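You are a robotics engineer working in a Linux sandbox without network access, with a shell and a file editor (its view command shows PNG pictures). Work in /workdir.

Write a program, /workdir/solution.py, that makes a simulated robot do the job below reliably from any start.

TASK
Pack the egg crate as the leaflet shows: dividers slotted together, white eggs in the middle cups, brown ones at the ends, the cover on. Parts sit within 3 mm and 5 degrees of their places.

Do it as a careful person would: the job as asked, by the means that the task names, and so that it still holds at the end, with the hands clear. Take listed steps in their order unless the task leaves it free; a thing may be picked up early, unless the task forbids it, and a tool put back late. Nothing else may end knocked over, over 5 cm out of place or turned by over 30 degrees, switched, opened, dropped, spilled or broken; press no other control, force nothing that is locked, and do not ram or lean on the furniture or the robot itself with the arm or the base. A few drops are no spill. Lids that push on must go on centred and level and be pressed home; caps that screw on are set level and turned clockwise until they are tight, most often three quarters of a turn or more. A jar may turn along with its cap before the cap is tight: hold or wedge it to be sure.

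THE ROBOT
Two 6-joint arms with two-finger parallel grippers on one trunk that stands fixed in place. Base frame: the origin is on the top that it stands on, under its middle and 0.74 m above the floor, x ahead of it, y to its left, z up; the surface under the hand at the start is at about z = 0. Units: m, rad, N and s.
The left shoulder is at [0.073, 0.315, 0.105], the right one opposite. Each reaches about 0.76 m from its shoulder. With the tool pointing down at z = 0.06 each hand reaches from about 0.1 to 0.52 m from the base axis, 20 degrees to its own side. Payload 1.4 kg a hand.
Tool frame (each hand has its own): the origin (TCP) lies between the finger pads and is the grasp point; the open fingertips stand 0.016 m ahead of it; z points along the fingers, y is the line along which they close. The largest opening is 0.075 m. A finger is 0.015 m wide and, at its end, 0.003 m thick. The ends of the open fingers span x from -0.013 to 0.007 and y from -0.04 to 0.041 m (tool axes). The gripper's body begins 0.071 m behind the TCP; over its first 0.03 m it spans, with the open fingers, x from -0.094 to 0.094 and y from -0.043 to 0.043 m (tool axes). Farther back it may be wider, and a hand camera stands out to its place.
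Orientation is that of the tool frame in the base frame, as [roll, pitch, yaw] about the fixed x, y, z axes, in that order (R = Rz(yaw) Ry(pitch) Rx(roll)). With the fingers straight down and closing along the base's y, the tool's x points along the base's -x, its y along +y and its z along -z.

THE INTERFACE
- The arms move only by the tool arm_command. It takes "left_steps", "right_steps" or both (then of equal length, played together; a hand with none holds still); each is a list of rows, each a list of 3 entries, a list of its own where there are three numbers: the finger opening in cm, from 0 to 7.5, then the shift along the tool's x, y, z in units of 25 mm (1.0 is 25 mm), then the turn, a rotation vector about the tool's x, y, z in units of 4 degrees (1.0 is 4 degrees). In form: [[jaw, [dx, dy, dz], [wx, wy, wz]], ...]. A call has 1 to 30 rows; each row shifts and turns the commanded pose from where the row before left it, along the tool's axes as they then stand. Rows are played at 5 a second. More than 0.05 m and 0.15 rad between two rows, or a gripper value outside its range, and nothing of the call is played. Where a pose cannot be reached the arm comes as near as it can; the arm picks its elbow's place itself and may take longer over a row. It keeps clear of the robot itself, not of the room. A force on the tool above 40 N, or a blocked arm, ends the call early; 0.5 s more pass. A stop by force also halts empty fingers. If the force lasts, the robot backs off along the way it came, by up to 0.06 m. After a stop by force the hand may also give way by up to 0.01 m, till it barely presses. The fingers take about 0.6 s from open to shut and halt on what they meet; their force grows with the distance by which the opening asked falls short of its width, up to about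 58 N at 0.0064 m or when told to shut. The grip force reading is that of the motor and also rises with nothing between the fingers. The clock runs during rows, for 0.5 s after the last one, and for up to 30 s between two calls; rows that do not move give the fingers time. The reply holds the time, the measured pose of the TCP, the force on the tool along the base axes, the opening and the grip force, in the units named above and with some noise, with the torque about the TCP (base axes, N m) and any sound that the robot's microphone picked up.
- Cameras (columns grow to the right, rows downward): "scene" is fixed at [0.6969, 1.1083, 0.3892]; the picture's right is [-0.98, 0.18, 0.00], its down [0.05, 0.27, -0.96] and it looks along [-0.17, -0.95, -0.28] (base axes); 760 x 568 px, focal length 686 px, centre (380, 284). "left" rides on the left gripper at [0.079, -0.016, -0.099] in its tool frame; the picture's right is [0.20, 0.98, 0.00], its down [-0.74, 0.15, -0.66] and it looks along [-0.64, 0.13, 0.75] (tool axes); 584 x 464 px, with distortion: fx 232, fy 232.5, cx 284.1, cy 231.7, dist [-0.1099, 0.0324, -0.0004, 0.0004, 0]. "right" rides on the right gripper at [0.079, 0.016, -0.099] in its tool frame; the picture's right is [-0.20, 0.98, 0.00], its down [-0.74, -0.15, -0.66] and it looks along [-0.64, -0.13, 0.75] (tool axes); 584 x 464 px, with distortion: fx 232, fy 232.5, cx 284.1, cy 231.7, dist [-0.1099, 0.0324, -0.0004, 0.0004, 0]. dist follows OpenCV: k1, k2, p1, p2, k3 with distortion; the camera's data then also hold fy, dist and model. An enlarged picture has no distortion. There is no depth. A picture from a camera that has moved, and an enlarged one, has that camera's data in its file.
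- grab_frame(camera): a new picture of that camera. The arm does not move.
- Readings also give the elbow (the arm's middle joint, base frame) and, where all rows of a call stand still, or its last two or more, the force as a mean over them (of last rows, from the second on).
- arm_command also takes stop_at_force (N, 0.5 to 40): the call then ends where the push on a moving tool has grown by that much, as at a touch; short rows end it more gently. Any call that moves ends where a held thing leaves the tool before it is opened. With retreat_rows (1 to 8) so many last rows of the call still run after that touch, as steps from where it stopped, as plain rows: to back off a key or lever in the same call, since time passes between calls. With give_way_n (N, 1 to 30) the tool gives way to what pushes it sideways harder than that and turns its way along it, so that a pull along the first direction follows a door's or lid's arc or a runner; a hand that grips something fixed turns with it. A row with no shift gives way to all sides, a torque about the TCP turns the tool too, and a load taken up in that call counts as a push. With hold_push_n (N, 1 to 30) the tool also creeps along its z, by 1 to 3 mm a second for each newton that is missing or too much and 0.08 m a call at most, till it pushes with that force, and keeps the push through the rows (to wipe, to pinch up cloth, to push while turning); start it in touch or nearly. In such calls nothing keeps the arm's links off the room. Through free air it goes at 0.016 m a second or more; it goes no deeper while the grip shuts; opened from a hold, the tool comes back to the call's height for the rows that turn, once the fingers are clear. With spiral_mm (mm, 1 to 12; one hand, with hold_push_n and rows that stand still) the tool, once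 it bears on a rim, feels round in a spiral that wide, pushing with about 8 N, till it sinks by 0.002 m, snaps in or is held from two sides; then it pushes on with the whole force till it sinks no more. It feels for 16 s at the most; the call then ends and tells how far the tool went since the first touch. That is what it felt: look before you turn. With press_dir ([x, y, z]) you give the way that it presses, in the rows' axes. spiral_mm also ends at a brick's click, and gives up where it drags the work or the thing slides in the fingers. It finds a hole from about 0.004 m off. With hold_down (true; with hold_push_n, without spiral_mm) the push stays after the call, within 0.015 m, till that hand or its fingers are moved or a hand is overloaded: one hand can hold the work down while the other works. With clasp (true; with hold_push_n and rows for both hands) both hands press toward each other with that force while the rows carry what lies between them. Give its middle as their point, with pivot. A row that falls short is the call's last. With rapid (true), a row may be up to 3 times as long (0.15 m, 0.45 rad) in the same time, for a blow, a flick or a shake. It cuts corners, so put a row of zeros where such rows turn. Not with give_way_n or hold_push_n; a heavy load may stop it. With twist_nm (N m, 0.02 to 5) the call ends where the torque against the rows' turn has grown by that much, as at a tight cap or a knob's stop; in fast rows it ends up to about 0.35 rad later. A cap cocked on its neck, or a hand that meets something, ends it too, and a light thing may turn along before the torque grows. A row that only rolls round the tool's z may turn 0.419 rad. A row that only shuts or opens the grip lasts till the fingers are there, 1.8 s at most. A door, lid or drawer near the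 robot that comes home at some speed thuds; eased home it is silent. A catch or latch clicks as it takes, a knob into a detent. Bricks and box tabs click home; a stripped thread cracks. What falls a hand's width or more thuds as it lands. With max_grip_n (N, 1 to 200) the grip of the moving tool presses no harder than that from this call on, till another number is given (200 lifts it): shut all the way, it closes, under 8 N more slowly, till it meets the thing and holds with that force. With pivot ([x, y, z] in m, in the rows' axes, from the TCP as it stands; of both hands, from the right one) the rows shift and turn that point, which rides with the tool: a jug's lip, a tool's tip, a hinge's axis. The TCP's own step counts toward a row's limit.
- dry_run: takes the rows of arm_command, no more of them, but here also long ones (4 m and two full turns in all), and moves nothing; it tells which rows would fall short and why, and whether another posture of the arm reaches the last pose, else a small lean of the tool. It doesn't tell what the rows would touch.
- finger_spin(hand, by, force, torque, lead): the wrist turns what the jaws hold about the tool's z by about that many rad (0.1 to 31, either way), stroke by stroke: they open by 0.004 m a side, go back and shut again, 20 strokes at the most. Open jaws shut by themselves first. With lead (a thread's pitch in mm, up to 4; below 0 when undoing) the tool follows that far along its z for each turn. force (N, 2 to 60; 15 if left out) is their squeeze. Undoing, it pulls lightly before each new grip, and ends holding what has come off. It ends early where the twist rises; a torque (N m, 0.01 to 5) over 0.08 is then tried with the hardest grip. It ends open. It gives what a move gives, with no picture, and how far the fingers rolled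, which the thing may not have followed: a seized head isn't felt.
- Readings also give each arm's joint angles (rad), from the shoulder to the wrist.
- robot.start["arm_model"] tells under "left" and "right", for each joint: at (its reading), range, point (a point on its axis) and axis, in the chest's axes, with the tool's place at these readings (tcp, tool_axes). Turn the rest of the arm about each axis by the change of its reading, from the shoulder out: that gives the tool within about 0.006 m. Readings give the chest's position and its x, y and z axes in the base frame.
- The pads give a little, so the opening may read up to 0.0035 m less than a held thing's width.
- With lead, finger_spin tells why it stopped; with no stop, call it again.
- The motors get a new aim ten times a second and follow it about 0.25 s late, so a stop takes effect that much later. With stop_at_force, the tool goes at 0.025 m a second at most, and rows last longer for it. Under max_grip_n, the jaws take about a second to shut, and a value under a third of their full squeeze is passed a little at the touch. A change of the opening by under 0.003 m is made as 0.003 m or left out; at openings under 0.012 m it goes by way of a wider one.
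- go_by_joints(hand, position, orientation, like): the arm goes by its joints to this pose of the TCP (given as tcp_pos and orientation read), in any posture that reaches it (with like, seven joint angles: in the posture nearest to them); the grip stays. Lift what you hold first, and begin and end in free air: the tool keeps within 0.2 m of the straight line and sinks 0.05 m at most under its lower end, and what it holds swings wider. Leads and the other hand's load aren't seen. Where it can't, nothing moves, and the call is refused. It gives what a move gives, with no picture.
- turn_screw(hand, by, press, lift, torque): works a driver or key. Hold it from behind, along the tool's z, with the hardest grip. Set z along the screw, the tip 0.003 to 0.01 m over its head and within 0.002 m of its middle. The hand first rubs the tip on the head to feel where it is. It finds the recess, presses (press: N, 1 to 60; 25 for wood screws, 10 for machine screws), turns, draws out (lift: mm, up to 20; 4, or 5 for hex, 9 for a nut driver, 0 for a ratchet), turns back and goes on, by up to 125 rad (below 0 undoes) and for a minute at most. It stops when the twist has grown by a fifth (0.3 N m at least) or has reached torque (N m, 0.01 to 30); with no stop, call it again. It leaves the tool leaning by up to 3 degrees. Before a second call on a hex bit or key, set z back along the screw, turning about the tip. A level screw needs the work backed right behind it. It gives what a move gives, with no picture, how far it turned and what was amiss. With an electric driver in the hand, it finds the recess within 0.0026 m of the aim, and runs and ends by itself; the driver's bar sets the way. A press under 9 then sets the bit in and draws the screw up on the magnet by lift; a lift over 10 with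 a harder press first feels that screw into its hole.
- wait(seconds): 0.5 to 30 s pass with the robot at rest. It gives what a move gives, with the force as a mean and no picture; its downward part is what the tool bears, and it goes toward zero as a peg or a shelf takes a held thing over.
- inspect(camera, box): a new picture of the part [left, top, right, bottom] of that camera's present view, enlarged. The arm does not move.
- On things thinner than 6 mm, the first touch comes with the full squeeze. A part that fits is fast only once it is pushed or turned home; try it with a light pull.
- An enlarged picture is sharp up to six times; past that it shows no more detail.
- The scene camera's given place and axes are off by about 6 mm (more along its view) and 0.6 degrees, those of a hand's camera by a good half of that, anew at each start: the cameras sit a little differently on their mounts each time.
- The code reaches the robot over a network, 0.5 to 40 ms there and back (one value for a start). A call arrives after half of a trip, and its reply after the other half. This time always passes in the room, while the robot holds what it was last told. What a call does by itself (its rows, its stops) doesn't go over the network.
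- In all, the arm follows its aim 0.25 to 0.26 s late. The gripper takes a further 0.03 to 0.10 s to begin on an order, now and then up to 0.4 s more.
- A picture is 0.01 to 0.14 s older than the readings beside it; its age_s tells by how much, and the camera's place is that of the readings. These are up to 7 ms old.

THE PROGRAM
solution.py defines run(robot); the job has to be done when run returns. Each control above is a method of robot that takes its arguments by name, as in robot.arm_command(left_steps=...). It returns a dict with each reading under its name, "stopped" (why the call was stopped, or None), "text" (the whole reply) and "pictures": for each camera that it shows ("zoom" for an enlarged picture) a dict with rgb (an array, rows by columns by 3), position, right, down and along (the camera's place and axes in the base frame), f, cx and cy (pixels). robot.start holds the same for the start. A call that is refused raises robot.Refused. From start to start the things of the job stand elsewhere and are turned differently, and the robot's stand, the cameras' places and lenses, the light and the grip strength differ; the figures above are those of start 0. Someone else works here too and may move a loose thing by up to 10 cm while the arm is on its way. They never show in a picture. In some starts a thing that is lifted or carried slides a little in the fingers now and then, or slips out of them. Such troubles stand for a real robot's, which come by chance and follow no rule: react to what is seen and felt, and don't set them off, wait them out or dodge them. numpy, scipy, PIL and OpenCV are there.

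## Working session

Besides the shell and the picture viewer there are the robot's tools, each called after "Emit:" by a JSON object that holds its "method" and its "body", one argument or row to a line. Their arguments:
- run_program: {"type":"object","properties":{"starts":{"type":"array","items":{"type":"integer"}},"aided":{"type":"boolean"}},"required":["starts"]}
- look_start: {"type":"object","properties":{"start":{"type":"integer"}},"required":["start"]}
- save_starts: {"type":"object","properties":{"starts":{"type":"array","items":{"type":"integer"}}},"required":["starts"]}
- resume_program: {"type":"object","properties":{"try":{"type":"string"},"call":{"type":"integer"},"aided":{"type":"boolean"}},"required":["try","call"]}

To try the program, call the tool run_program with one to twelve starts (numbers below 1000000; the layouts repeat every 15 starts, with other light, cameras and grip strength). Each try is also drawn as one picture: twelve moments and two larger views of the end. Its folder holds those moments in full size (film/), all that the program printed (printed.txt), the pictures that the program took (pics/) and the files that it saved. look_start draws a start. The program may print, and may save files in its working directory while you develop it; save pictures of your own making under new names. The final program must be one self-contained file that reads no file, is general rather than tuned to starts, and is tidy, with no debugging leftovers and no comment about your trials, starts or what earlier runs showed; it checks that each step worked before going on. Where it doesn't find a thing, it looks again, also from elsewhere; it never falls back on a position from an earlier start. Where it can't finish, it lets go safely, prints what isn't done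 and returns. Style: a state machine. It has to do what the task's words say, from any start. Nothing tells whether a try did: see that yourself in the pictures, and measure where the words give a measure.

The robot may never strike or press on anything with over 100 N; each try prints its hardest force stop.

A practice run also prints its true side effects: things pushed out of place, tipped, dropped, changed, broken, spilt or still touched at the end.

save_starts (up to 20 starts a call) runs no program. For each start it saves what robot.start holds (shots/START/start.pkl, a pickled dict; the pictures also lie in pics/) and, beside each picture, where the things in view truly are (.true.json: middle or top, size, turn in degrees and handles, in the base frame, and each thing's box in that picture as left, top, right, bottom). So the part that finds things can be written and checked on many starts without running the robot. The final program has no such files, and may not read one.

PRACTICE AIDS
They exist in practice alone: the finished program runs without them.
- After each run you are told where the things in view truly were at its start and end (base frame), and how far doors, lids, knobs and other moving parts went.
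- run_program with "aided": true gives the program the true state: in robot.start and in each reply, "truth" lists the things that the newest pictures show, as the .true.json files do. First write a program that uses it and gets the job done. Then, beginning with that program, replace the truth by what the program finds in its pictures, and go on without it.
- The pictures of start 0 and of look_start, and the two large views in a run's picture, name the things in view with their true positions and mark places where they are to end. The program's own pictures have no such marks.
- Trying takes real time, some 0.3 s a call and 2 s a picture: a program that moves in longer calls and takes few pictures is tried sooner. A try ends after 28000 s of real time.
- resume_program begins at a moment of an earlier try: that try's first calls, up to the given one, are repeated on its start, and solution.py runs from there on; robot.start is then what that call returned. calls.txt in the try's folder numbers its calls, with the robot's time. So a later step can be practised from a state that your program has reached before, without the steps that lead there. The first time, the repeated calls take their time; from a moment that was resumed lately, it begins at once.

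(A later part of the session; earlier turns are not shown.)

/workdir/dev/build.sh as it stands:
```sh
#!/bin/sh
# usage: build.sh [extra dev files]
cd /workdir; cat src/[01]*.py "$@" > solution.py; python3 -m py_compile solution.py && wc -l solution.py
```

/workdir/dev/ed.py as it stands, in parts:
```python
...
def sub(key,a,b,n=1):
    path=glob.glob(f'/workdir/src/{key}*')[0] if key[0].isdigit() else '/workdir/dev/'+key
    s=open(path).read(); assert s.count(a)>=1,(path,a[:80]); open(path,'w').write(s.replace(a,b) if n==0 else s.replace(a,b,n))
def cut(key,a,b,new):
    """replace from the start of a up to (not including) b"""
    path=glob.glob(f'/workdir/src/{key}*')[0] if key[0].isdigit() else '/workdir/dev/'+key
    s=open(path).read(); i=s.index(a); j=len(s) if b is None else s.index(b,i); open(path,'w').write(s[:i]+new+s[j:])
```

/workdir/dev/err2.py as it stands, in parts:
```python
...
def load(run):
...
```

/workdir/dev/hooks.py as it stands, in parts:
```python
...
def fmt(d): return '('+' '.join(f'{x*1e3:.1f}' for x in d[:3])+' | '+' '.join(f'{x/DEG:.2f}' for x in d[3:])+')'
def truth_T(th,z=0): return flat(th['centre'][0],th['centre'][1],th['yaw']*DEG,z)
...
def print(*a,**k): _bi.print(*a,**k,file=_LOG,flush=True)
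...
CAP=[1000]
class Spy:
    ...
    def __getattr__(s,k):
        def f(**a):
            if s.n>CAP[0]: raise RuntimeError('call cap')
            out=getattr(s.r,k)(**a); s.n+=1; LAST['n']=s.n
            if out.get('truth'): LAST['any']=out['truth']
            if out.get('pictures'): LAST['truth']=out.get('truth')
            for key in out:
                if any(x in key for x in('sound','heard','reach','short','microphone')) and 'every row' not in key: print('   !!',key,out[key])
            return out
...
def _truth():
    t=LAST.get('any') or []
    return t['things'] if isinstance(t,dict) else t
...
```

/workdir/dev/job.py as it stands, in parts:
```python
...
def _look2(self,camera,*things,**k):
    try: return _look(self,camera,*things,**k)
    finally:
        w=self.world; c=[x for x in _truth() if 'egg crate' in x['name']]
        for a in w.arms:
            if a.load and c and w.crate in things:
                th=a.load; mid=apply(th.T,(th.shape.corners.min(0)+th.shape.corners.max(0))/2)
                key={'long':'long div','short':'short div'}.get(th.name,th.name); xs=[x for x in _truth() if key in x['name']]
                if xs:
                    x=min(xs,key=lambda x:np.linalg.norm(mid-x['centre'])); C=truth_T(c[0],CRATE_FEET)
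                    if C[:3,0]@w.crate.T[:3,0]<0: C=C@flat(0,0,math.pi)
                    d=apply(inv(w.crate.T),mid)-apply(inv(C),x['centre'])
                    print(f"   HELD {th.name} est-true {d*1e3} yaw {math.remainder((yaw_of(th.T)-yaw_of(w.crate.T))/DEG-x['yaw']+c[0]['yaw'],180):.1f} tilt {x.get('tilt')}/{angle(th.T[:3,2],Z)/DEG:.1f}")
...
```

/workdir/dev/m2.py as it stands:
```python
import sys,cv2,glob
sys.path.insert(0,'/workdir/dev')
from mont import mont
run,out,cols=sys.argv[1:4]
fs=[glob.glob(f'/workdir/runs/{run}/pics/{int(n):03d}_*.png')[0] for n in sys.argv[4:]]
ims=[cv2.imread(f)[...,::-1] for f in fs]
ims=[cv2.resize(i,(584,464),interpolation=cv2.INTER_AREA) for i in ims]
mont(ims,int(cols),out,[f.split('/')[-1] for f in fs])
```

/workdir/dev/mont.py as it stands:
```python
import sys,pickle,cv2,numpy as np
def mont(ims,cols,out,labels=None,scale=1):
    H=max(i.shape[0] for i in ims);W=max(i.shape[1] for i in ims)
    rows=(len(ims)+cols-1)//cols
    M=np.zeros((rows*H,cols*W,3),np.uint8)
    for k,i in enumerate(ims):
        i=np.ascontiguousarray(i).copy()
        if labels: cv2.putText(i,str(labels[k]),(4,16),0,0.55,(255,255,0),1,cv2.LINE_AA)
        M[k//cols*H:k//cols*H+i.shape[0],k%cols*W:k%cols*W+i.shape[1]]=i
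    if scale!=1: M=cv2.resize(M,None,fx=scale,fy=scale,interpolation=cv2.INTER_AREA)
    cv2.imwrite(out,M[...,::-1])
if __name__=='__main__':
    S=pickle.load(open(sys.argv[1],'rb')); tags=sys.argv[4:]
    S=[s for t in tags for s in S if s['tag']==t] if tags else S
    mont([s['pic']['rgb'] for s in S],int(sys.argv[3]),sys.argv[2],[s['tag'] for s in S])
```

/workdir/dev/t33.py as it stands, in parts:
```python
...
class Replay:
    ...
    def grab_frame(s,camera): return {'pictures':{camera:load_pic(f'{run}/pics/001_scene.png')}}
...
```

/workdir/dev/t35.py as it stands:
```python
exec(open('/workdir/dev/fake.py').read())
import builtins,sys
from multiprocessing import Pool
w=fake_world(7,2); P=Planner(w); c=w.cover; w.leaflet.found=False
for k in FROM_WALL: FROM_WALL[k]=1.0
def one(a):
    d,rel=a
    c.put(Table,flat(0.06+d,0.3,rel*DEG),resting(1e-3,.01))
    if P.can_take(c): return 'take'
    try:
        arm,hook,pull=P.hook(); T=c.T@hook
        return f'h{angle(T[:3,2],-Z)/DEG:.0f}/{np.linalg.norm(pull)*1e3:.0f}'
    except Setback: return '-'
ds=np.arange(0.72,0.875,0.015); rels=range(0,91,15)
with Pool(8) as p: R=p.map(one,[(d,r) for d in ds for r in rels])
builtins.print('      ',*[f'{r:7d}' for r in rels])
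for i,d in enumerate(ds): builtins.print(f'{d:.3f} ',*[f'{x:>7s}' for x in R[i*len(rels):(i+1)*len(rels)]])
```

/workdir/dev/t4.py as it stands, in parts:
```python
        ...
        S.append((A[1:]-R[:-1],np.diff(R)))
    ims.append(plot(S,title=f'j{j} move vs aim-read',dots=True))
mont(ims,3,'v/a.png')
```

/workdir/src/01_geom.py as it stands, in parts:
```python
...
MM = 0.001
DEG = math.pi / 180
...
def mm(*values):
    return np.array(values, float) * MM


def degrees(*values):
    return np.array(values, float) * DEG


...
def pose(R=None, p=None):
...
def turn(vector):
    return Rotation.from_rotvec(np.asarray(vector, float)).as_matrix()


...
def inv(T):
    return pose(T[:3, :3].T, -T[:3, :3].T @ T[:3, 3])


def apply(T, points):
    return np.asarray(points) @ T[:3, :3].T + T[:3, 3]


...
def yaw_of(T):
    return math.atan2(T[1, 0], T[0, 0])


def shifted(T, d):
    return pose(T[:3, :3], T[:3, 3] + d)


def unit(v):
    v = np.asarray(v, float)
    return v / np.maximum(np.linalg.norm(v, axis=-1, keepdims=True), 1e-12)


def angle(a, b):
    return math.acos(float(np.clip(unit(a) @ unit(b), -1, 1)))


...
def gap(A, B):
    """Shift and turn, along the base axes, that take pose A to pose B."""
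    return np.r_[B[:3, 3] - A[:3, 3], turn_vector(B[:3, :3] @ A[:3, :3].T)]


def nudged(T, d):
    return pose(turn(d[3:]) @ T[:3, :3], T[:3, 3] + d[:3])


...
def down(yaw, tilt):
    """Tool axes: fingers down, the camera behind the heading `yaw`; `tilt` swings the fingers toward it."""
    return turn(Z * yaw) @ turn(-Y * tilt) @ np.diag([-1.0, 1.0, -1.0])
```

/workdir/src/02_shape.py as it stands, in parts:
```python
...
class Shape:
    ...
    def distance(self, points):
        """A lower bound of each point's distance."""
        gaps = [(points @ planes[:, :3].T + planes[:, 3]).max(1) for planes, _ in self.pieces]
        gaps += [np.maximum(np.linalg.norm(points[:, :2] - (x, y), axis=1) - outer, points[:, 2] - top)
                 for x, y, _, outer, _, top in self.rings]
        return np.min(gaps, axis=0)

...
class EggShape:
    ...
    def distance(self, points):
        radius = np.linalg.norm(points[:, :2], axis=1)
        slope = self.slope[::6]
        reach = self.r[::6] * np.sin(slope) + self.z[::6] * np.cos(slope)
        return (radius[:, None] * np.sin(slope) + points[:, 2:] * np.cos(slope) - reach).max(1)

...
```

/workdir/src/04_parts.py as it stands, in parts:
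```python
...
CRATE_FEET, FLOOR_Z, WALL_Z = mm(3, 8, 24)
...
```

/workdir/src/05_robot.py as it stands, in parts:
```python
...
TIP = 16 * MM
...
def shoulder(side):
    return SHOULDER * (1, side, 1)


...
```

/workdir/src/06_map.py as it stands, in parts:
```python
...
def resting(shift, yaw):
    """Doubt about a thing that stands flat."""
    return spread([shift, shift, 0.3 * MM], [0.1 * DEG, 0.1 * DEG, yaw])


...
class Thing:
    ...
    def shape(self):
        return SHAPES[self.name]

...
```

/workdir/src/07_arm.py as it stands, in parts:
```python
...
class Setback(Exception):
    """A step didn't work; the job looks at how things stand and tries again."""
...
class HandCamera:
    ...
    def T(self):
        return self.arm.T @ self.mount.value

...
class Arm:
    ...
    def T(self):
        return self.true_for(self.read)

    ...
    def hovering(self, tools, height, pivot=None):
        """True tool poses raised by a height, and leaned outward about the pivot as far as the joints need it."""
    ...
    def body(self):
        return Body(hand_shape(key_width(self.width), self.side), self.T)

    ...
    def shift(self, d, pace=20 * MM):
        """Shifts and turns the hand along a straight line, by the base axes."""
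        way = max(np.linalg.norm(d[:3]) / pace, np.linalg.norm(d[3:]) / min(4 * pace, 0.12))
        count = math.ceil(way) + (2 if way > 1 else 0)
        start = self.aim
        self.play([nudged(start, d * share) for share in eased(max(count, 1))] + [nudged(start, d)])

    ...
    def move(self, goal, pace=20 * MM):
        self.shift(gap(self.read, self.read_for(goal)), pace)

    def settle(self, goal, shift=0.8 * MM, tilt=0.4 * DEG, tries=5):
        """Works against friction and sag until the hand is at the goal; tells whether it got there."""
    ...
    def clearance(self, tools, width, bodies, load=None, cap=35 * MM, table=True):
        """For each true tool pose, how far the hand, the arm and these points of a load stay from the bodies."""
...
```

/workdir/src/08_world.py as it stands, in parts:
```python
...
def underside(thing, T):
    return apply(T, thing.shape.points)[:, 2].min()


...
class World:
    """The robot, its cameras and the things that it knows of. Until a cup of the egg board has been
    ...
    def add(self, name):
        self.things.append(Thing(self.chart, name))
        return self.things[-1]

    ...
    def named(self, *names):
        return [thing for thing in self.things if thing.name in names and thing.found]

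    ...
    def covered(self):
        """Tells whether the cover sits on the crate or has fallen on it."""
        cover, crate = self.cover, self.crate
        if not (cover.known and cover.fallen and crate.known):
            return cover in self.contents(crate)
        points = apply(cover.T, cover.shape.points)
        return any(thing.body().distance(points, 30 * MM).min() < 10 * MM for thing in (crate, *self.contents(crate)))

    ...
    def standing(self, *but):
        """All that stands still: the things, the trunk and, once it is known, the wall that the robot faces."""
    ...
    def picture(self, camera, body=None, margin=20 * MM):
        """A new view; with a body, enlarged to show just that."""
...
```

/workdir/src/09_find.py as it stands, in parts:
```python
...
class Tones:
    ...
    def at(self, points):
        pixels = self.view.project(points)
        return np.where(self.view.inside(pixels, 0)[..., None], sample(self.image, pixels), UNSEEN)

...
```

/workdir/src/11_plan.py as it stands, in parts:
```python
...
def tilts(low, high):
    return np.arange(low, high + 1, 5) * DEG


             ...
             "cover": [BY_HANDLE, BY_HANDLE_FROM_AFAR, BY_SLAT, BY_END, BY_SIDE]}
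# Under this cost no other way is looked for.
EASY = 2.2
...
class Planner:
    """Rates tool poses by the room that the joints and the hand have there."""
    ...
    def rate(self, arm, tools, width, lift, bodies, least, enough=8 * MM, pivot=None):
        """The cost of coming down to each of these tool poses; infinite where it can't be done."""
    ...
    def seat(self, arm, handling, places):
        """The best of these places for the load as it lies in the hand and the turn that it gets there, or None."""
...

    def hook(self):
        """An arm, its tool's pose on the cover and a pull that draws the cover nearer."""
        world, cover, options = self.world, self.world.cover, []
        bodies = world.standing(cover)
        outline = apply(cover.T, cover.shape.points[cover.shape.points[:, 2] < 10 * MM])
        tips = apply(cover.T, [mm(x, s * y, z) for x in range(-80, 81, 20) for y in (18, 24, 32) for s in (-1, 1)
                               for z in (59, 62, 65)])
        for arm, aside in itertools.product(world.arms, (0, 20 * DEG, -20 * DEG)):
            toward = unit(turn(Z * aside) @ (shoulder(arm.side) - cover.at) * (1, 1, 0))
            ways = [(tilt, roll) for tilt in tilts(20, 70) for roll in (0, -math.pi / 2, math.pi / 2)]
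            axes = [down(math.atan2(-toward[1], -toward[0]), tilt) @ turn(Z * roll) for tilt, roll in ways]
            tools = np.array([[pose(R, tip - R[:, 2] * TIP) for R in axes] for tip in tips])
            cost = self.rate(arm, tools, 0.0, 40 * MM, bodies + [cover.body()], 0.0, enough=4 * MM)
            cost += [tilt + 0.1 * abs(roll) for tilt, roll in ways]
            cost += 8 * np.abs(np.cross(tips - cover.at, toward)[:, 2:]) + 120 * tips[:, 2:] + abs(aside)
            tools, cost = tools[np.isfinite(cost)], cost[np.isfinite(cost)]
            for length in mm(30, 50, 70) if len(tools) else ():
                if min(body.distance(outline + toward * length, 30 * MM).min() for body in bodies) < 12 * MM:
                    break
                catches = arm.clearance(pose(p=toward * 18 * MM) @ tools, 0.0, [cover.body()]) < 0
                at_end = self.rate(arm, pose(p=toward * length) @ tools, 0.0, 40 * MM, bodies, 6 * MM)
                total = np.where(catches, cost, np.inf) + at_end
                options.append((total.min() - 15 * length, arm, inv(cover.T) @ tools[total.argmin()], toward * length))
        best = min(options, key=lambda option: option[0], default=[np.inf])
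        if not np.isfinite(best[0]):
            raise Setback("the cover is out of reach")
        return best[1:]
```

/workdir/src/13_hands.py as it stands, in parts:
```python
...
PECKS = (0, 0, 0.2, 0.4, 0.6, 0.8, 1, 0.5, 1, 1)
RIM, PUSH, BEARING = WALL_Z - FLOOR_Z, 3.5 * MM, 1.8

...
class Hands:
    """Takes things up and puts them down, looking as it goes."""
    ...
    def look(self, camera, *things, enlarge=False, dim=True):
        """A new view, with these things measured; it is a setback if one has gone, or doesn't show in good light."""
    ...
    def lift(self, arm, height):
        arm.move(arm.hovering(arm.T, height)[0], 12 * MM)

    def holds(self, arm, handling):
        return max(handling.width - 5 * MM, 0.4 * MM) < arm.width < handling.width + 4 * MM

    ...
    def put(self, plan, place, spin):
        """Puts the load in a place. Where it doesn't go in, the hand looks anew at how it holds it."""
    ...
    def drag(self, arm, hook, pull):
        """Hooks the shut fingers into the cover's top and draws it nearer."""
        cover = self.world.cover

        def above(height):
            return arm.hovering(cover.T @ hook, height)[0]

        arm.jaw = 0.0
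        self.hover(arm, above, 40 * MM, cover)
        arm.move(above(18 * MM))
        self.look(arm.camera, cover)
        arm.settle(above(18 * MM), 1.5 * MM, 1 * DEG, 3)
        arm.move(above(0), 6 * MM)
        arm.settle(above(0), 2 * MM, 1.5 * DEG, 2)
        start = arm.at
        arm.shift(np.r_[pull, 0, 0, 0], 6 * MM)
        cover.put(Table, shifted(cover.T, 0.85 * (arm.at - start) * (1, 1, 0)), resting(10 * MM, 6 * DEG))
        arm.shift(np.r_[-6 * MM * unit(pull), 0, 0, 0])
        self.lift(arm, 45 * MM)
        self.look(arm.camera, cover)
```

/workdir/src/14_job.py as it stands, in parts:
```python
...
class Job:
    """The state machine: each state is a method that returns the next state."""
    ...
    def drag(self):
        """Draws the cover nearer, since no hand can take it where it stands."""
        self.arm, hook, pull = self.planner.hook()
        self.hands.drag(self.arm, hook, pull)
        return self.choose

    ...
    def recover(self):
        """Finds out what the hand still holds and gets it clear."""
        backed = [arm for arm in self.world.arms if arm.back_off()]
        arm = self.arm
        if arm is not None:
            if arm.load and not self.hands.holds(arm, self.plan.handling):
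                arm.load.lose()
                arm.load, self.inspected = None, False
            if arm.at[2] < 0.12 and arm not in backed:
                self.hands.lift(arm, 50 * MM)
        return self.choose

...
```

```bash
cd /workdir; cat dev/ed.py; python3 - <<'E'
exec(open('/workdir/dev/ed.py').read())
sub('08','''        """Tells whether the cover sits on the crate or has fallen on it."""
        cover, crate = self.cover, self.crate
        if not (cover.known and cover.fallen and crate.known):
''','''        """Tells whether the cover sits on the crate, has fallen on it or is being lowered round it."""
        cover, crate = self.cover, self.crate
        if not (cover.known and crate.known and (cover.fallen or cover.holder in self.arms)):
''')
sub('08','.min() < 10 * MM for thing in (crate,','.min() < 18 * MM for thing in (crate,')
sub('14','''            if arm.at[2] < 0.12 and arm not in backed:
                self.hands.lift(arm, 50 * MM)
''','''            if arm not in backed:
                self.hands.get_clear(arm)
''')
sub('13','''    def holds(self, arm, handling):
''','''    def get_clear(self, arm):
        """Lifts the hand straight up if it or its load is down among the things."""
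        wanting = OVER_THE_EGGS - underside(arm.load, arm.load.T) if arm.load is self.world.cover else 0.0
        if arm.at[2] < 0.12 or wanting > 15 * MM:
            self.lift(arm, max(50 * MM, wanting))

    def holds(self, arm, handling):
''')
sub('13','''RIM, PUSH, BEARING =''','''OVER_THE_EGGS = 95 * MM
RIM, PUSH, BEARING =''')
cut('11','''    def hook(self):''',None,'') if False else None
s=open('src/11_plan.py').read()
i=s.index('    def hook(self):')
s=s[:i]+'''    def pulls(self, arm, tips, costs, facing, toward, must_catch):
        """Ways to set the shut fingers, which point against `facing`, on one of these points of the cover and
        to draw it `toward` the robot; each as its cost, the arm, the tool's pose on the cover and the pull."""
        cover, bodies = self.world.cover, self.world.standing(self.world.cover)
        outline = apply(cover.T, cover.shape.points[cover.shape.points[:, 2] < 10 * MM])
        ways = [(tilt, roll) for tilt in tilts(20, 70 if must_catch else 75) for roll in degrees(0, -90, 90)]
        axes = [down(math.atan2(-facing[1], -facing[0]), tilt) @ turn(Z * roll) for tilt, roll in ways]
        tools = np.array([[pose(R, tip - R[:, 2] * TIP) for R in axes] for tip in tips])
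        cost = self.rate(arm, tools, 0.0, 40 * MM, bodies + [cover.body()], 0.0, enough=4 * MM)
        cost += costs[:, None] + [tilt + 0.1 * abs(roll) for tilt, roll in ways]
        tools, cost = tools[np.isfinite(cost)], cost[np.isfinite(cost)]
        if must_catch and len(tools):
            cost[arm.clearance(pose(p=toward * 18 * MM) @ tools, 0.0, [cover.body()]) >= 0] = np.inf
        for length in mm(30, 50, 70) if len(tools) else ():
            if min(body.distance(outline + toward * length, 30 * MM).min() for body in bodies) < 12 * MM:
                break
            total = cost + self.rate(arm, pose(p=toward * length) @ tools, 0.0, 40 * MM, bodies, 6 * MM)
            if np.isfinite(total.min()):
                gain = length * toward @ facing
                yield total.min() - 15 * gain, arm, inv(cover.T) @ tools[total.argmin()], toward * length

    def hooks(self, arm):
        """Pulls with the fingertips in a gap of the cover's top."""
        cover = self.world.cover
        tips = apply(cover.T, GAPS)
        for aside in degrees(0, 20, -20):
            toward = unit(turn(Z * aside) @ (shoulder(arm.side) - cover.at) * (1, 1, 0))
            costs = 8 * np.abs(np.cross(tips - cover.at, toward)[:, 2]) + 120 * tips[:, 2] + abs(aside)
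            yield from self.pulls(arm, tips, costs, toward, toward, must_catch=True)

    def presses(self, arm):
        """Pulls with the fingertips pressed on a slat. These go slantwise where the cover would tip otherwise."""
        cover = self.world.cover
        facing = unit((shoulder(arm.side) - cover.at) * (1, 1, 0))
        for aside in degrees(0, 25, -25, 45, -45, 60, -60, 70, -70):
            toward = turn(Z * aside) @ facing
            bearing = SLATS + toward @ cover.T[:3, :3] * TIPPING_LEVER
            tips = apply(cover.T, SLATS[np.all(np.abs(bearing) < cover.shape.corners.max(0), axis=1)])
            costs = 8 * np.abs(np.cross(tips - cover.at, toward)[:, 2]) + 2 * abs(aside)
            for cost, _, tool, pull in self.pulls(arm, tips, costs, facing, toward, must_catch=False):
                yield cost, arm, shifted(tool, -Z * PRESS_DEPTH), pull

    def pull(self):
        """An arm, its tool's pose on the cover and a pull that draws the cover nearer."""
        for ways in (self.hooks, self.presses):
            if options := [option for arm in self.world.arms for option in ways(arm)]:
                return min(options, key=lambda option: option[0])[1:]
        raise Setback("the cover is out of reach")
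'''
open('src/11_plan.py','w').write(s)
sub('11','''# Under this cost no other''','''# Points in the cover's top and just over it, by which the fingertips may draw it along.
GAPS = mm(*itertools.product(range(-80, 81, 20), (-18, 18, -24, 24, -32, 32), (59, 62, 65)))
SLATS = mm(*itertools.product(range(-90, 91, 15), (-64, -58, 58, 64), [77]), (-90, 0, 77), (90, 0, 77))
# Drawn by its top, the cover bears on the table about this far ahead of the fingertips.
TIPPING_LEVER, PRESS_DEPTH = 40 * MM, 7 * MM
# Under this cost no other''')
sub('14','self.planner.hook()','self.planner.pull()')
sub('13','''        """Hooks the shut fingers into the cover's top and draws it nearer."""''','''        """Sets the shut fingers into or on the cover's top and draws it nearer. It swings in behind them."""''')
sub('13','''        start = arm.at
        arm.shift(np.r_[pull, 0, 0, 0], 6 * MM)
        cover.put(Table, shifted(cover.T, 0.85 * (arm.at - start) * (1, 1, 0)), resting(10 * MM, 6 * DEG))
''','''        start, lever = arm.at, (apply(arm.T, Z * TIP) - cover.at) * (1, 1, 0)
        arm.shift(np.r_[pull, 0, 0, 0], 6 * MM)
        way = 0.85 * (arm.at - start) * (1, 1, 0)
        swung = np.cross(lever, way) / (lever @ lever + COVER_RADIUS ** 2)
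        cover.put(Table, nudged(cover.T, np.r_[way - np.cross(swung, lever), swung]), resting(10 * MM, 6 * DEG))
''')
sub('13','''OVER_THE_EGGS = 95 * MM
''','''OVER_THE_EGGS, COVER_RADIUS = 95 * MM, 105 * MM
''')
E
sed -i 's/P.hook()/P.pull()/; s/return f.h{angle/return f"{chr(104 if hook[2,3]+hook[2,2]*TIP<0.067 else 112)}"+f'"'"'{angle/' dev/t35.py; grep -n "return" dev/t35.py; grep -n "def nudged" -A8 src/01_geom.py; grep -n "^def mm" -A4 src/01_geom.py; time python3 dev/t35.py
```

```text
import glob
def sub(key,a,b,n=1):
    path=glob.glob(f'/workdir/src/{key}*')[0] if key[0].isdigit() else '/workdir/dev/'+key
    s=open(path).read(); assert s.count(a)>=1,(path,a[:80]); open(path,'w').write(s.replace(a,b) if n==0 else s.replace(a,b,n))
def cut(key,a,b,new):
    """replace from the start of a up to (not including) b"""
    path=glob.glob(f'/workdir/src/{key}*')[0] if key[0].isdigit() else '/workdir/dev/'+key
    s=open(path).read(); i=s.index(a); j=len(s) if b is None else s.index(b,i); open(path,'w').write(s[:i]+new+s[j:])
9:    if P.can_take(c): return 'take'
12:        return f"{chr(104 if hook[2,3]+hook[2,2]*TIP<0.067 else 112)}"+f'{angle(T[:3,2],-Z)/DEG:.0f}/{np.linalg.norm(pull)*1e3:.0f}'
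13:    except Setback: return '-'
96:def nudged(T, d):
97-    return pose(turn(d[3:]) @ T[:3, :3], T[:3, 3] + d[:3])
98-
99-
100-def between(A, B, share):
101-    return nudged(A, gap(A, B) * share)
102-
103-
104-def down(yaw, tilt):
24:def mm(*values):
25-    return np.array(values, float) * MM
26-
27-
28-def degrees(*values):
             0      15      30      45      60      75      90
0.720     take    take    take    take    take  h60/70  h60/50
0.735     take    take    take    take  h50/70  h55/70  h65/70
0.750     take    take    take    take  h55/70  h55/70  h65/70
0.765     take    take    take  h55/70  h65/70  h70/70  h70/70
0.780     take    take    take  h65/70  h70/70  h70/70  h70/70
0.795     take    take  h65/70  h60/70  h70/70  h70/70  h70/70
0.810   h65/70  h60/70  h60/70  h60/70  h60/70  p65/70  p75/70
0.825   h65/70  h65/70  h65/70  h60/70  p70/70  p75/70  p75/70
0.840   h65/70  h65/70  h65/70  p75/70  p75/70  p75/70       -
0.855   p75/70  p75/70  p75/70  p75/70  p75/70  p75/70       -
0.870        -       -       -       -       -       -       -
real	0m26.319s
user	0m51.250s
sys	0m0.400s
```

```bash
cd /workdir; cat > dev/only_cover.py <<'E'
_winit=World.__init__
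def _winit2(self,robot):
    pics={c:robot.grab_frame(camera=c) for c in('left','right','scene')}
    robot.start={**robot.wait(seconds=0.5),'pictures':{c:r['pictures'][c] for c,r in pics.items()}}
    _winit(self,robot)
World.__init__=_winit2
_jinit=Job.__init__
def _jinit2(self,robot):
    _jinit(self,robot); w=self.world
    c=[x for x in _truth() if 'egg crate' in x['name']][0]
    w.crate.put(Table,truth_T(c,CRATE_FEET),resting(6*MM,2*DEG))
    for t,g in zip(w.named('long','short'),w.goals): w.seat(t,g,g.offset)
    w.things=[t for t in w.things if t.name!='egg']
    for g in w.goals[3:9]: w.seat(w.add(g.kind),g,g.offset)
    self.inspected=True
    CAP[0]=200
Job.__init__=_jinit2
_drag=Hands.drag
def _drag2(self,arm,hook,pull):
    w=self.world
    def note(tag):
        w.picture(w.scene,w.cover.body(),60*MM)
        x=[x for x in _truth() if 'cover' in x['name']][0]
        print(f'   DRAG {tag} true',x['centre'],x['yaw'],x.get('tilt'),'est',w.cover.at*1e3,round(yaw_of(w.cover.T)/DEG),'tip',apply(inv(w.cover.T),apply(arm.T,Z*TIP))*1e3,'aim-read',fmt(gap(arm.read,arm.aim)),'F',arm.force)
    print('   DRAG tip',apply(hook,Z*TIP)*1e3,'tilt',angle(hook[:3,2],-Z)/DEG,'yz',hook[2,1],'pull',pull*1e3)
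    sh=arm.shift
    def shift(d,pace=20*MM):
        big=np.allclose(d[:3],pull)
        if big: note('before')
        sh(d,pace)
        if big: note('pulled')
    arm.shift=shift
    try: _drag(self,arm,hook,pull)
    finally: del arm.shift; note('after')
Hands.drag=_drag2
E
grep -n "_truth\b" dev/hooks.py | head -3; sh dev/build.sh dev/hooks.py dev/only_cover.py dev/job.py
```

```text
107:def _truth():
113:    c=[x for x in _truth() if key in x['name']]
2842 solution.py
```

Emit:
{"method": "resume_program", "body": {
  "try": "071_start90",
  "call": 348,
  "aided": true
}}

```text
start 90: the program ran to its end; ended at 633 s after 136 calls; force stops 0; side effects: none; picture: runs/072_start90/film.png
truly, at the start (base frame, m): egg crate middle [0.414, 0.224, 0.014], turned 123.0 degrees; long divider middle [0.619, 0.4, 0.019], turned -135.0 degrees; short divider middle [0.555, 0.463, 0.019], turned -135.0 degrees; short divider middle [0.587, 0.431, 0.019], turned -135.0 degrees; brown hen egg middle [0.247, -0.021, 0.038], turned -135.0 degrees; white hen egg middle [0.302, 0.035, 0.038], turned -135.0 degrees; brown hen egg middle [0.192, -0.076, 0.038], turned -135.0 degrees; brown hen egg middle [0.247, 0.09, 0.038], turned -135.0 degrees; white hen egg middle [0.136, -0.021, 0.038], turned -135.0 degrees; brown hen egg middle [0.192, 0.035, 0.038], turned -135.0 degrees; crate cover middle [0.762, 0.174, 0.047], turned -95.0 degrees; leaflet middle [0.516, -0.177, 0.133], turned -133.0 degrees
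truly, at the end (base frame, m): egg crate middle [0.414, 0.224, 0.014], turned 123.0 degrees; long divider middle [0.414, 0.223, 0.024], turned 123.0 degrees; short divider middle [0.431, 0.198, 0.024], turned -147.0 degrees; short divider middle [0.398, 0.249, 0.024], turned -147.0 degrees; brown hen egg middle [0.406, 0.29, 0.041], turned -87.0 degrees; white hen egg middle [0.389, 0.207, 0.041], turned -100.0 degrees; brown hen egg middle [0.472, 0.19, 0.041], turned -55.0 degrees; brown hen egg middle [0.356, 0.257, 0.041], turned -102.0 degrees; white hen egg middle [0.439, 0.24, 0.041], turned -69.0 degrees; brown hen egg middle [0.422, 0.157, 0.041], turned -90.0 degrees; crate cover middle [0.414, 0.223, 0.058], turned -57.0 degrees; leaflet middle [0.516, -0.177, 0.133], turned -133.0 degrees
setbacks 0 reseats 0 open [] calls 136 cpu 27
```

```bash
cd /workdir; grep -E "DRAG|^==|PLAN" runs/072_start90/log.txt | cut -c1-260; ls runs/072_start90/pics/*.png | xargs -n1 basename | tr '\n' ' '
```

```text
== search call 4 cpu 1
== choose call 9 cpu 7
== drag call 9 cpu 7
   DRAG tip [-60. -58.  70.] tilt 69.91647801838955 yz 0.9391929321069903 pull [-23.09  66.08   0.  ]
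   DRAG before true [0.855, 0.152, 0.047] -94.0 0 est [849.24 154.72  -0.19] -94 tip [-60.23 -57.85  71.47] aim-read (2.1 3.5 -3.5 | -0.03 0.11 0.57) F [-1.2  0.4  0.8]
   DRAG pulled true [0.848, 0.163, 0.047] -95.0 0 est [849.24 154.72  -0.19] -94 tip [-124.92  -83.39   63.51] aim-read (-0.3 2.9 5.2 | -0.17 -0.03 0.23) F [ 1.8 -0.6  0.3]
   DRAG after true [0.848, 0.163, 0.047] -95.0 0 est [841.23 169.09  -0.19] -95 tip [-111.96  -77.34  103.65] aim-read (1.6 0.7 9.6 | -0.30 -0.57 0.34) F [-2.2  0.3  0.3]
== choose call 28 cpu 9
== drag call 28 cpu 9
   DRAG tip [  0. -24.  59.] tilt 69.97937404196632 yz -0.9395693674220406 pull [-69.04  11.57   0.  ]
   DRAG before true [0.849, 0.163, 0.047] -95.0 0 est [841.3  169.08  -0.22] -96 tip [  0.96 -21.84  71.17] aim-read (0.4 2.7 -14.9 | 0.06 2.22 0.35) F [1.  0.1 1.6]
   DRAG pulled true [0.799, 0.171, 0.047] -94.0 0 est [841.3  169.08  -0.22] -96 tip [ -3.3  -88.37  72.42] aim-read (-3.6 3.4 -14.2 | 0.41 2.92 0.21) F [ 2.8 -1.4  0.9]
   DRAG after true [0.799, 0.171, 0.047] -94.0 0 est [792.26 177.44  -0.07] -94 tip [ -1.02 -41.09  92.14] aim-read (2.2 2.0 9.9 | -0.03 -0.54 0.15) F [ 0.1  0.  -1.3]
== choose call 46 cpu 11
== drag call 46 cpu 11
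   DRAG tip [ -0. -24.  59.] tilt 64.9560914900905 yz -0.9059835120629739 pull [-69.04  11.56   0.  ]
   DRAG before true [0.8, 0.17, 0.047] -94.0 0 est [790.81 177.7   -0.09] -95 tip [  0.   -21.51  66.61] aim-read (-1.6 3.0 -20.2 | 0.54 2.66 0.51) F [-2.3  0.2  2. ]
   DRAG pulled true [0.74, 0.181, 0.047] -93.0 0 est [790.81 177.7   -0.09] -95 tip [ -4.9  -86.71  68.32] aim-read (-6.7 4.1 -20.3 | 0.76 3.96 0.24) F [ 2.1 -0.6  1.6]
   DRAG after true [0.738, 0.182, 0.047] -93.0 0 est [729.94 188.47   0.04] -93 tip [ -1.41 -29.77  82.94] aim-read (2.2 1.5 8.8 | 0.10 -0.48 0.18) F [ 0.  -0.1 -0.3]
== choose call 65 cpu 14
   PLAN left cover at [729.92 187.07   0.06] BY_END cost 5.54 tilt 50 -> spot [370. 480.   0.]
== take call 73 cpu 17
== put call 87 cpu 19
== choose call 104 cpu 21
   PLAN left cover at [370.5  480.18  -0.1 ] BY_HANDLE cost 0.72 tilt 15 -> cover [406.61 227.96  10.72]
== take call 104 cpu 21
== put call 117 cpu 23
== choose call 134 cpu 27
== retire call 134 cpu 27
392_left.png 393_right.png 394_scene.png 396_scene.png 397_zoom.png 398_zoom.png 399_zoom.png 400_zoom.png 404_left.png 409_left.png 413_zoom.png 416_zoom.png 419_left.png 420_zoom.png 424_left.png 428_left.png 432_zoom.png 435_zoom.png 438_left.png 439_zoom.png 442_left.png 445_left.png 452_zoom.png 455_zoom.png 458_left.png 459_zoom.png 463_left.png 466_left.png 467_scene.png 470_left.png 474_left.png 481_left.png 485_left.png 488_zoom.png 489_left.png 493_left.png 499_left.png 502_left.png 506_left.png 512_left.png 516_left.png 519_zoom.png 520_left.png 523_left.png 530_left.png 
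```

```bash
cd /workdir; python3 dev/m2.py 072_start90 /tmp/a.png 3 413 416 420 432 435 439
```

```text
(no output)
```

View /tmp/a.png

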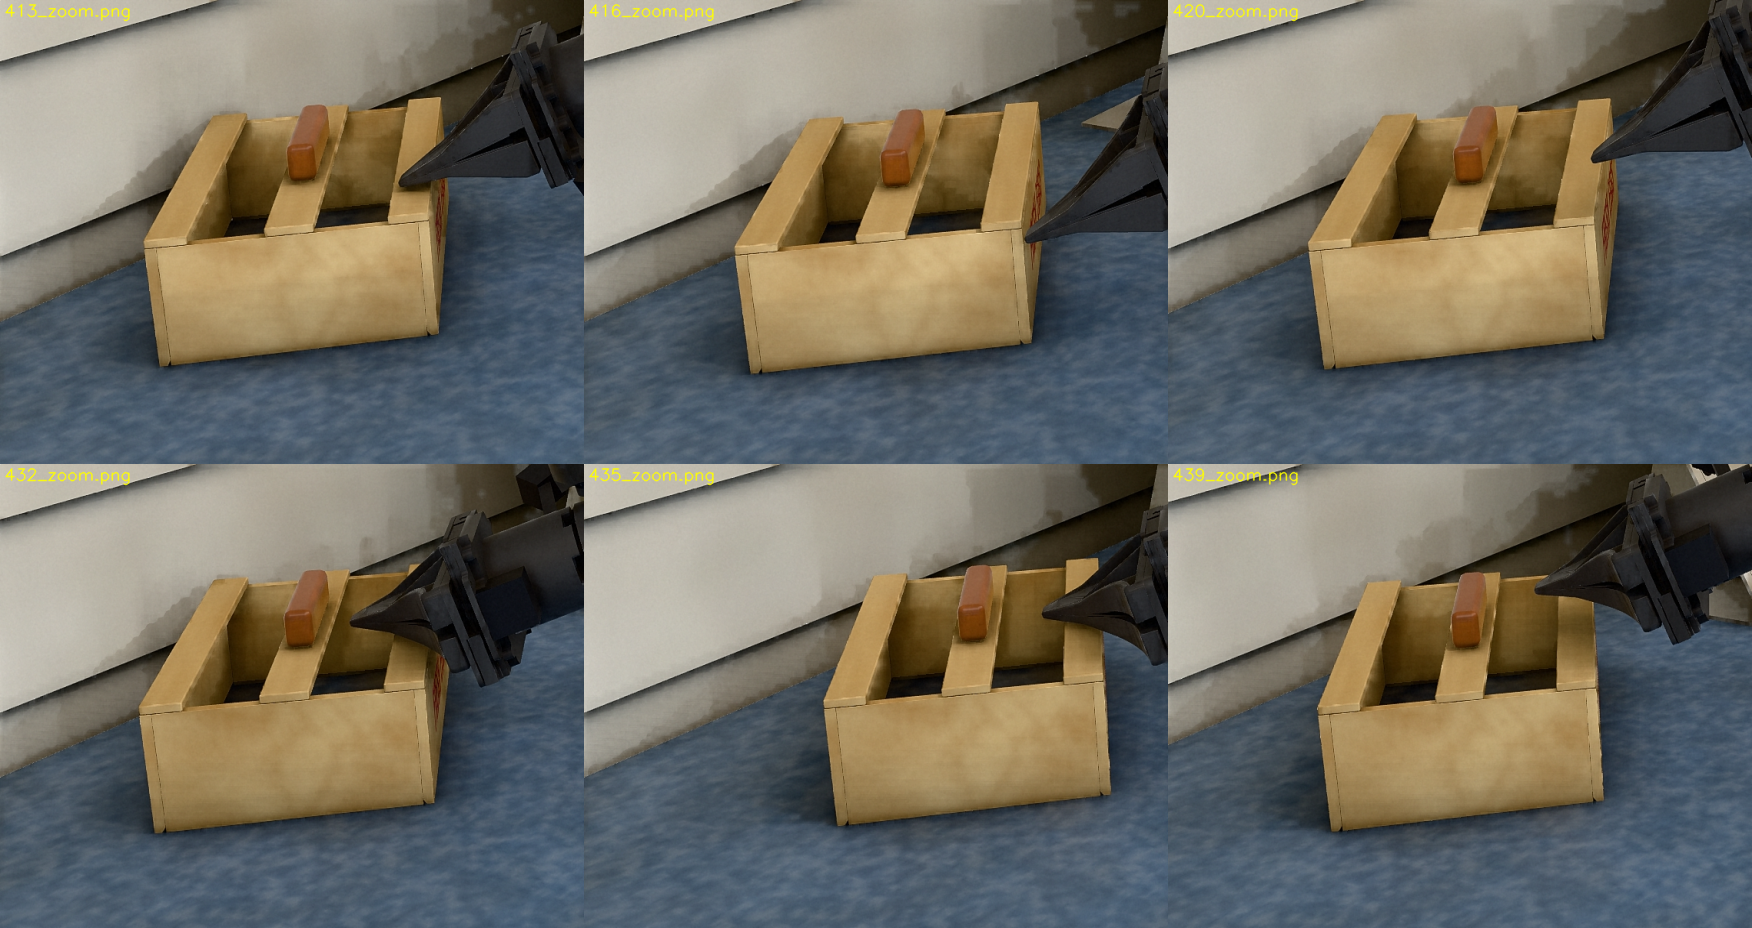

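```bash
cd /workdir; python3 - <<'E'
exec(open('/workdir/dev/ed.py').read())
sub('11','TIPPING_LEVER, PRESS_DEPTH = 40 * MM, 7 * MM','TIPPING_LEVER, PRESS_DEPTH = 25 * MM, 18 * MM')
sub('13','''        arm.move(above(18 * MM))
        self.look(arm.camera, cover)
        arm.settle(above(18 * MM), 1.5 * MM, 1 * DEG, 3)
''','''        arm.move(above(near))
        self.look(arm.camera, cover)
        arm.settle(above(near), 1.5 * MM, 1 * DEG, 3)
''')
sub('13','''        cover = self.world.cover

        def above(height):
            return arm.hovering(cover.T @ hook''','''        cover, near = self.world.cover, 22 * MM

        def above(height):
            return arm.hovering(cover.T @ hook''')
E
cat > dev/only_press.py <<'E'
Planner.hooks=lambda self,arm: []
_ch=Job.choose; _ND=[0]
def _ch2(self):
    r=_ch(self)
    if r==self.drag:
        _ND[0]+=1
        if _ND[0]>4: return self.retire
    return self.retire if r==self.take else r
Job.choose=_ch2
E
sh dev/build.sh dev/hooks.py dev/only_cover.py dev/only_press.py dev/job.py
```

```text
2851 solution.py
```

Emit:
{"method": "resume_program", "body": {
  "try": "071_start90",
  "call": 348,
  "aided": true
}}

```text
start 90: the program ran to its end; ended at 552 s after 87 calls; force stops 0; side effects: none; picture: runs/073_start90/film.png
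truly, at the start (base frame, m): egg crate middle [0.414, 0.224, 0.014], turned 123.0 degrees; long divider middle [0.619, 0.4, 0.019], turned -135.0 degrees; short divider middle [0.555, 0.463, 0.019], turned -135.0 degrees; short divider middle [0.587, 0.431, 0.019], turned -135.0 degrees; brown hen egg middle [0.247, -0.021, 0.038], turned -135.0 degrees; white hen egg middle [0.302, 0.035, 0.038], turned -135.0 degrees; brown hen egg middle [0.192, -0.076, 0.038], turned -135.0 degrees; brown hen egg middle [0.247, 0.09, 0.038], turned -135.0 degrees; white hen egg middle [0.136, -0.021, 0.038], turned -135.0 degrees; brown hen egg middle [0.192, 0.035, 0.038], turned -135.0 degrees; crate cover middle [0.762, 0.174, 0.047], turned -95.0 degrees; leaflet middle [0.516, -0.177, 0.133], turned -133.0 degrees
truly, at the end (base frame, m): egg crate middle [0.414, 0.224, 0.014], turned 123.0 degrees; long divider middle [0.414, 0.223, 0.024], turned 123.0 degrees; short divider middle [0.431, 0.198, 0.024], turned -147.0 degrees; short divider middle [0.398, 0.249, 0.024], turned -147.0 degrees; brown hen egg middle [0.406, 0.29, 0.041], turned -87.0 degrees; white hen egg middle [0.389, 0.207, 0.041], turned -100.0 degrees; brown hen egg middle [0.472, 0.19, 0.041], turned -55.0 degrees; brown hen egg middle [0.356, 0.257, 0.041], turned -102.0 degrees; white hen egg middle [0.439, 0.24, 0.041], turned -69.0 degrees; brown hen egg middle [0.422, 0.157, 0.041], turned -90.0 degrees; crate cover middle [0.838, 0.175, 0.047], turned -94.0 degrees; leaflet middle [0.516, -0.177, 0.133], turned -133.0 degrees
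setbacks 0 reseats 0 open ['cover'] calls 87 cpu 19
```

```bash
cd /workdir; grep -E "DRAG|^==|PLAN|Setback" runs/073_start90/log.txt | cut -c1-260; ls runs/073_start90/pics/*zoom.png | xargs -n1 basename | tr '\n' ' '
```

```text
== search call 4 cpu 0
== choose call 9 cpu 7
== drag call 9 cpu 7
   DRAG tip [-75. -58.  59.] tilt 69.92588900851992 yz 0.9392493772992574 pull [-39.42  57.85   0.  ]
   DRAG before true [0.855, 0.152, 0.047] -94.0 0 est [850.52 155.89  -0.1 ] -94 tip [-75.99 -56.12  70.23] aim-read (-0.3 1.7 -16.0 | 0.17 1.96 0.15) F [ 1.5 -0.4  0.4]
   DRAG pulled true [0.849, 0.16, 0.047] -94.0 0 est [850.52 155.89  -0.1 ] -94 tip [-129.4  -101.9    48.96] aim-read (1.5 3.1 6.3 | -0.01 -0.68 0.10) F [ 1.3 -1.  -1.2]
   DRAG after true [0.849, 0.16, 0.047] -94.0 0 est [842.87 163.89   0.33] -94 tip [-120.63  -93.03   87.34] aim-read (1.9 0.8 11.6 | -0.10 -0.87 0.24) F [ 0.7 -0.4 -0.3]
== choose call 30 cpu 10
== drag call 30 cpu 10
   DRAG tip [-75. -58.  59.] tilt 64.90621978552858 yz 0.9056141336120388 pull [-40.29  57.24   0.  ]
   DRAG before true [0.849, 0.16, 0.047] -94.0 0 est [842.17 163.4    0.16] -94 tip [-74.4  -54.31  69.59] aim-read (-2.5 3.2 -23.7 | 0.08 3.29 0.33) F [-1.8  1.   1.6]
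   DRAG pulled true [0.845, 0.165, 0.047] -94.0 0 est [842.17 163.4    0.16] -94 tip [-127.99 -103.1    39.49] aim-read (0.6 3.0 6.4 | -0.20 -0.44 0.17) F [ 1.3 -1.1  0.4]
   DRAG after true [0.845, 0.165, 0.047] -94.0 0 est [837.06 171.21   0.49] -94 tip [-119.79  -96.51   79.94] aim-read (1.8 0.9 10.3 | -0.28 -0.60 0.29) F [-2.1  0.1 -0.5]
== choose call 50 cpu 12
== drag call 50 cpu 12
   DRAG tip [-75. -58.  59.] tilt 64.92777069361364 yz 0.9057728749055635 pull [-40.74  56.92   0.  ]
   DRAG before true [0.846, 0.165, 0.047] -94.0 0 est [837.91 170.16   0.34] -94 tip [-75.47 -55.07  71.87] aim-read (-2.6 3.5 -22.9 | 0.07 3.10 0.40) F [2.6 0.  1.2]
   DRAG pulled true [0.84, 0.171, 0.047] -94.0 0 est [837.91 170.16   0.34] -94 tip [-128.9  -104.51   40.96] aim-read (1.2 3.2 7.7 | -0.08 -0.52 -0.11) F [ 0.8  0.  -1. ]
   DRAG after true [0.84, 0.171, 0.047] -94.0 0 est [831.2  178.33   0.67] -94 tip [-119.89  -95.12   82.77] aim-read (0.8 0.9 10.0 | -0.15 -0.53 0.09) F [-0.5  0.  -0.2]
== choose call 69 cpu 15
== drag call 69 cpu 15
   DRAG tip [-60. -58.  59.] tilt 59.90368924405631 yz 0.8651806880405087 pull [-41.18  56.61   0.  ]
   DRAG before true [0.841, 0.171, 0.047] -94.0 0 est [831.77 177.93   0.59] -94 tip [-59.09 -52.37  71.63] aim-read (-6.8 2.1 -26.6 | 0.25 4.48 0.47) F [ 2.1 -0.2  2.2]
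   DRAG pulled true [0.838, 0.175, 0.047] -94.0 0 est [831.77 177.93   0.59] -94 tip [-111.28 -106.95   37.04] aim-read (1.1 2.2 7.2 | -0.09 -0.57 0.19) F [ 1.6 -0.1 -0.9]
   DRAG after true [0.838, 0.175, 0.047] -94.0 0 est [827.01 184.26   0.75] -94 tip [-103.43 -100.53   78.74] aim-read (2.2 0.3 10.2 | -0.26 -0.59 0.36) F [-0.9  0.4  0.1]
== choose call 84 cpu 19
== retire call 84 cpu 19
397_zoom.png 398_zoom.png 399_zoom.png 400_zoom.png 416_zoom.png 418_zoom.png 422_zoom.png 436_zoom.png 439_zoom.png 443_zoom.png 456_zoom.png 458_zoom.png 462_zoom.png 472_zoom.png 474_zoom.png 478_zoom.png 
```

```bash
cd /workdir; python3 - <<'E'
exec(open('/workdir/dev/ed.py').read())
sub('11','TIPPING_LEVER, PRESS_DEPTH = 25 * MM, 18 * MM','TIPPING_LEVER, PRESS_DEPTH = 40 * MM, 8 * MM')
sub('13','''        arm.move(above(near))
        self.look(arm.camera, cover)
        arm.settle(above(near), 1.5 * MM, 1 * DEG, 3)
''','''        arm.move(above(18 * MM))
        self.look(arm.camera, cover)
        arm.settle(above(18 * MM), 1.5 * MM, 1 * DEG, 3)
''')
sub('13','cover, near = self.world.cover, 22 * MM','cover = self.world.cover')
sub('11','(-18, 18, -24, 24, -32, 32), (59, 62, 65)))','(-18, 18, -24, 24, -32, 32, -40, 40), (59, 62, 65)))')
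sub('11','''+ 120 * tips[:, 2] + abs(aside)
''','''+ 120 * tips[:, 2] + abs(aside)
            costs += 3 * (np.abs(GAPS[:, 1]) > 35 * MM)
''')
E
grep -n "def hooks" -A12 src/11_plan.py; python3 dev/t35.py
cat > dev/only_press.py <<'E'
_ch=Job.choose; _ND=[0]
def _ch2(self):
    r=_ch(self)
    if r==self.drag:
        _ND[0]+=1
        if _ND[0]>2: return self.retire
    return self.retire if r==self.take else r
Job.choose=_ch2
E
sh dev/build.sh dev/hooks.py dev/only_cover.py dev/only_press.py dev/job.py
```

```text
248:    def hooks(self, arm):
249-        """Pulls with the fingertips in a gap of the cover's top."""
250-        cover = self.world.cover
251-        tips = apply(cover.T, GAPS)
252-        for aside in degrees(0, 20, -20):
253-            toward = unit(turn(Z * aside) @ (shoulder(arm.side) - cover.at) * (1, 1, 0))
254-            costs = 8 * np.abs(np.cross(tips - cover.at, toward)[:, 2]) + 120 * tips[:, 2] + abs(aside)
255-            costs += 3 * (np.abs(GAPS[:, 1]) > 35 * MM)
256-            yield from self.pulls(arm, tips, costs, toward, toward, must_catch=True)
257-
258-    def presses(self, arm):
259-        """Pulls with the fingertips pressed on a slat. These go slantwise where the cover would tip otherwise."""
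260-        cover = self.world.cover
             0      15      30      45      60      75      90
0.720     take    take    take    take    take  h60/70  h60/50
0.735     take    take    take    take  h50/70  h55/70  h65/70
0.750     take    take    take    take  h55/70  h55/70  h65/70
0.765     take    take    take  h55/70  h65/70  h70/70  h70/70
0.780     take    take    take  h65/70  h70/70  h70/70  h70/70
0.795     take    take  h65/70  h60/70  h70/70  h70/70  h70/70
0.810   h65/70  h60/70  h60/70  h60/70  h60/70  p65/70  p75/70
0.825   h65/70  h65/70  h65/70  h60/70  p70/70  p75/70  p75/70
0.840   h65/70  h65/70  h65/70  p75/70  p75/70  p75/70       -
0.855   p75/70  p75/70  p75/70  p75/70  p75/70  p75/70       -
0.870        -       -       -       -       -       -       -
2851 solution.py
```

Emit:
{"method": "resume_program", "body": {
  "try": "071_start90",
  "call": 348,
  "aided": true
}}

```text
start 90: the program ran to its end; ended at 509 s after 48 calls; force stops 0; side effects: none; picture: runs/074_start90/film.png
truly, at the start (base frame, m): egg crate middle [0.414, 0.224, 0.014], turned 123.0 degrees; long divider middle [0.619, 0.4, 0.019], turned -135.0 degrees; short divider middle [0.555, 0.463, 0.019], turned -135.0 degrees; short divider middle [0.587, 0.431, 0.019], turned -135.0 degrees; brown hen egg middle [0.247, -0.021, 0.038], turned -135.0 degrees; white hen egg middle [0.302, 0.035, 0.038], turned -135.0 degrees; brown hen egg middle [0.192, -0.076, 0.038], turned -135.0 degrees; brown hen egg middle [0.247, 0.09, 0.038], turned -135.0 degrees; white hen egg middle [0.136, -0.021, 0.038], turned -135.0 degrees; brown hen egg middle [0.192, 0.035, 0.038], turned -135.0 degrees; crate cover middle [0.762, 0.174,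 0.047], turned -95.0 degrees; leaflet middle [0.516, -0.177, 0.133], turned -133.0 degrees
truly, at the end (base frame, m): egg crate middle [0.414, 0.224, 0.014], turned 123.0 degrees; long divider middle [0.414, 0.223, 0.024], turned 123.0 degrees; short divider middle [0.431, 0.198, 0.024], turned -147.0 degrees; short divider middle [0.398, 0.249, 0.024], turned -147.0 degrees; brown hen egg middle [0.406, 0.29, 0.041], turned -87.0 degrees; white hen egg middle [0.389, 0.207, 0.041], turned -100.0 degrees; brown hen egg middle [0.472, 0.19, 0.041], turned -55.0 degrees; brown hen egg middle [0.356, 0.257, 0.041], turned -102.0 degrees; white hen egg middle [0.439, 0.24, 0.041], turned -69.0 degrees; brown hen egg middle [0.422, 0.157, 0.041], turned -90.0 degrees; crate cover middle [0.843, 0.176, 0.047], turned -97.0 degrees; leaflet middle [0.516, -0.177, 0.133], turned -133.0 degrees
setbacks 0 reseats 0 open ['cover'] calls 48 cpu 10
```

```bash
cd /workdir; grep -E "DRAG|^==|PLAN|Setback" runs/074_start90/log.txt | cut -c1-260; ls runs/074_start90/pics/*zoom.png | xargs -n1 basename | tr '\n' ' '
```

```text
== search call 4 cpu 0
== choose call 9 cpu 6
== drag call 9 cpu 6
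   DRAG tip [60. 58. 69.] tilt 69.92472745651975 yz 0.9392424284742126 pull [-23.1   66.08   0.  ]
   DRAG before true [0.855, 0.152, 0.047] -94.0 0 est [850.5  151.65  -0.11] 86 tip [60.11 58.68 69.69] aim-read (2.0 3.2 -6.7 | -0.06 0.88 0.46) F [-0.5  0.5  1. ]
   DRAG pulled true [0.849, 0.163, 0.047] -95.0 0 est [850.5  151.65  -0.11] 86 tip [124.55  85.8   57.39] aim-read (0.9 2.9 6.3 | -0.17 -0.38 0.15) F [-1.7 -0.4  0.1]
   DRAG after true [0.849, 0.163, 0.047] -95.0 0 est [843.08 169.19   0.06] 85 tip [107.65  79.95  95.63] aim-read (2.1 0.4 12.0 | -0.27 -0.93 0.34) F [ 0.8 -0.4 -1.2]
== choose call 30 cpu 8
== drag call 30 cpu 8
   DRAG tip [60. 58. 69.] tilt 64.9304774362924 yz 0.9057941254767569 pull [-12.78  68.82   0.  ]
   DRAG before true [0.849, 0.163, 0.047] -95.0 0 est [842.84 168.72  -0.02] 85 tip [59.25 56.96 70.04] aim-read (0.6 0.9 -5.1 | -0.19 0.47 0.29) F [-0.2  0.1  0.6]
   DRAG pulled true [0.844, 0.176, 0.047] -97.0 0 est [842.84 168.72  -0.02] 85 tip [120.52  72.74  70.14] aim-read (-2.5 6.5 -4.9 | 0.01 1.37 0.90) F [1.2 0.  0.8]
   DRAG after true [0.843, 0.176, 0.047] -97.0 0 est [837.3  187.05   0.13] 83 tip [102.59  73.88  99.49] aim-read (2.1 1.5 9.7 | -0.30 -0.56 0.55) F [-0.1  0.1 -0.8]
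== choose call 45 cpu 10
== retire call 45 cpu 10
397_zoom.png 398_zoom.png 399_zoom.png 400_zoom.png 416_zoom.png 418_zoom.png 422_zoom.png 431_zoom.png 433_zoom.png 437_zoom.png 
```

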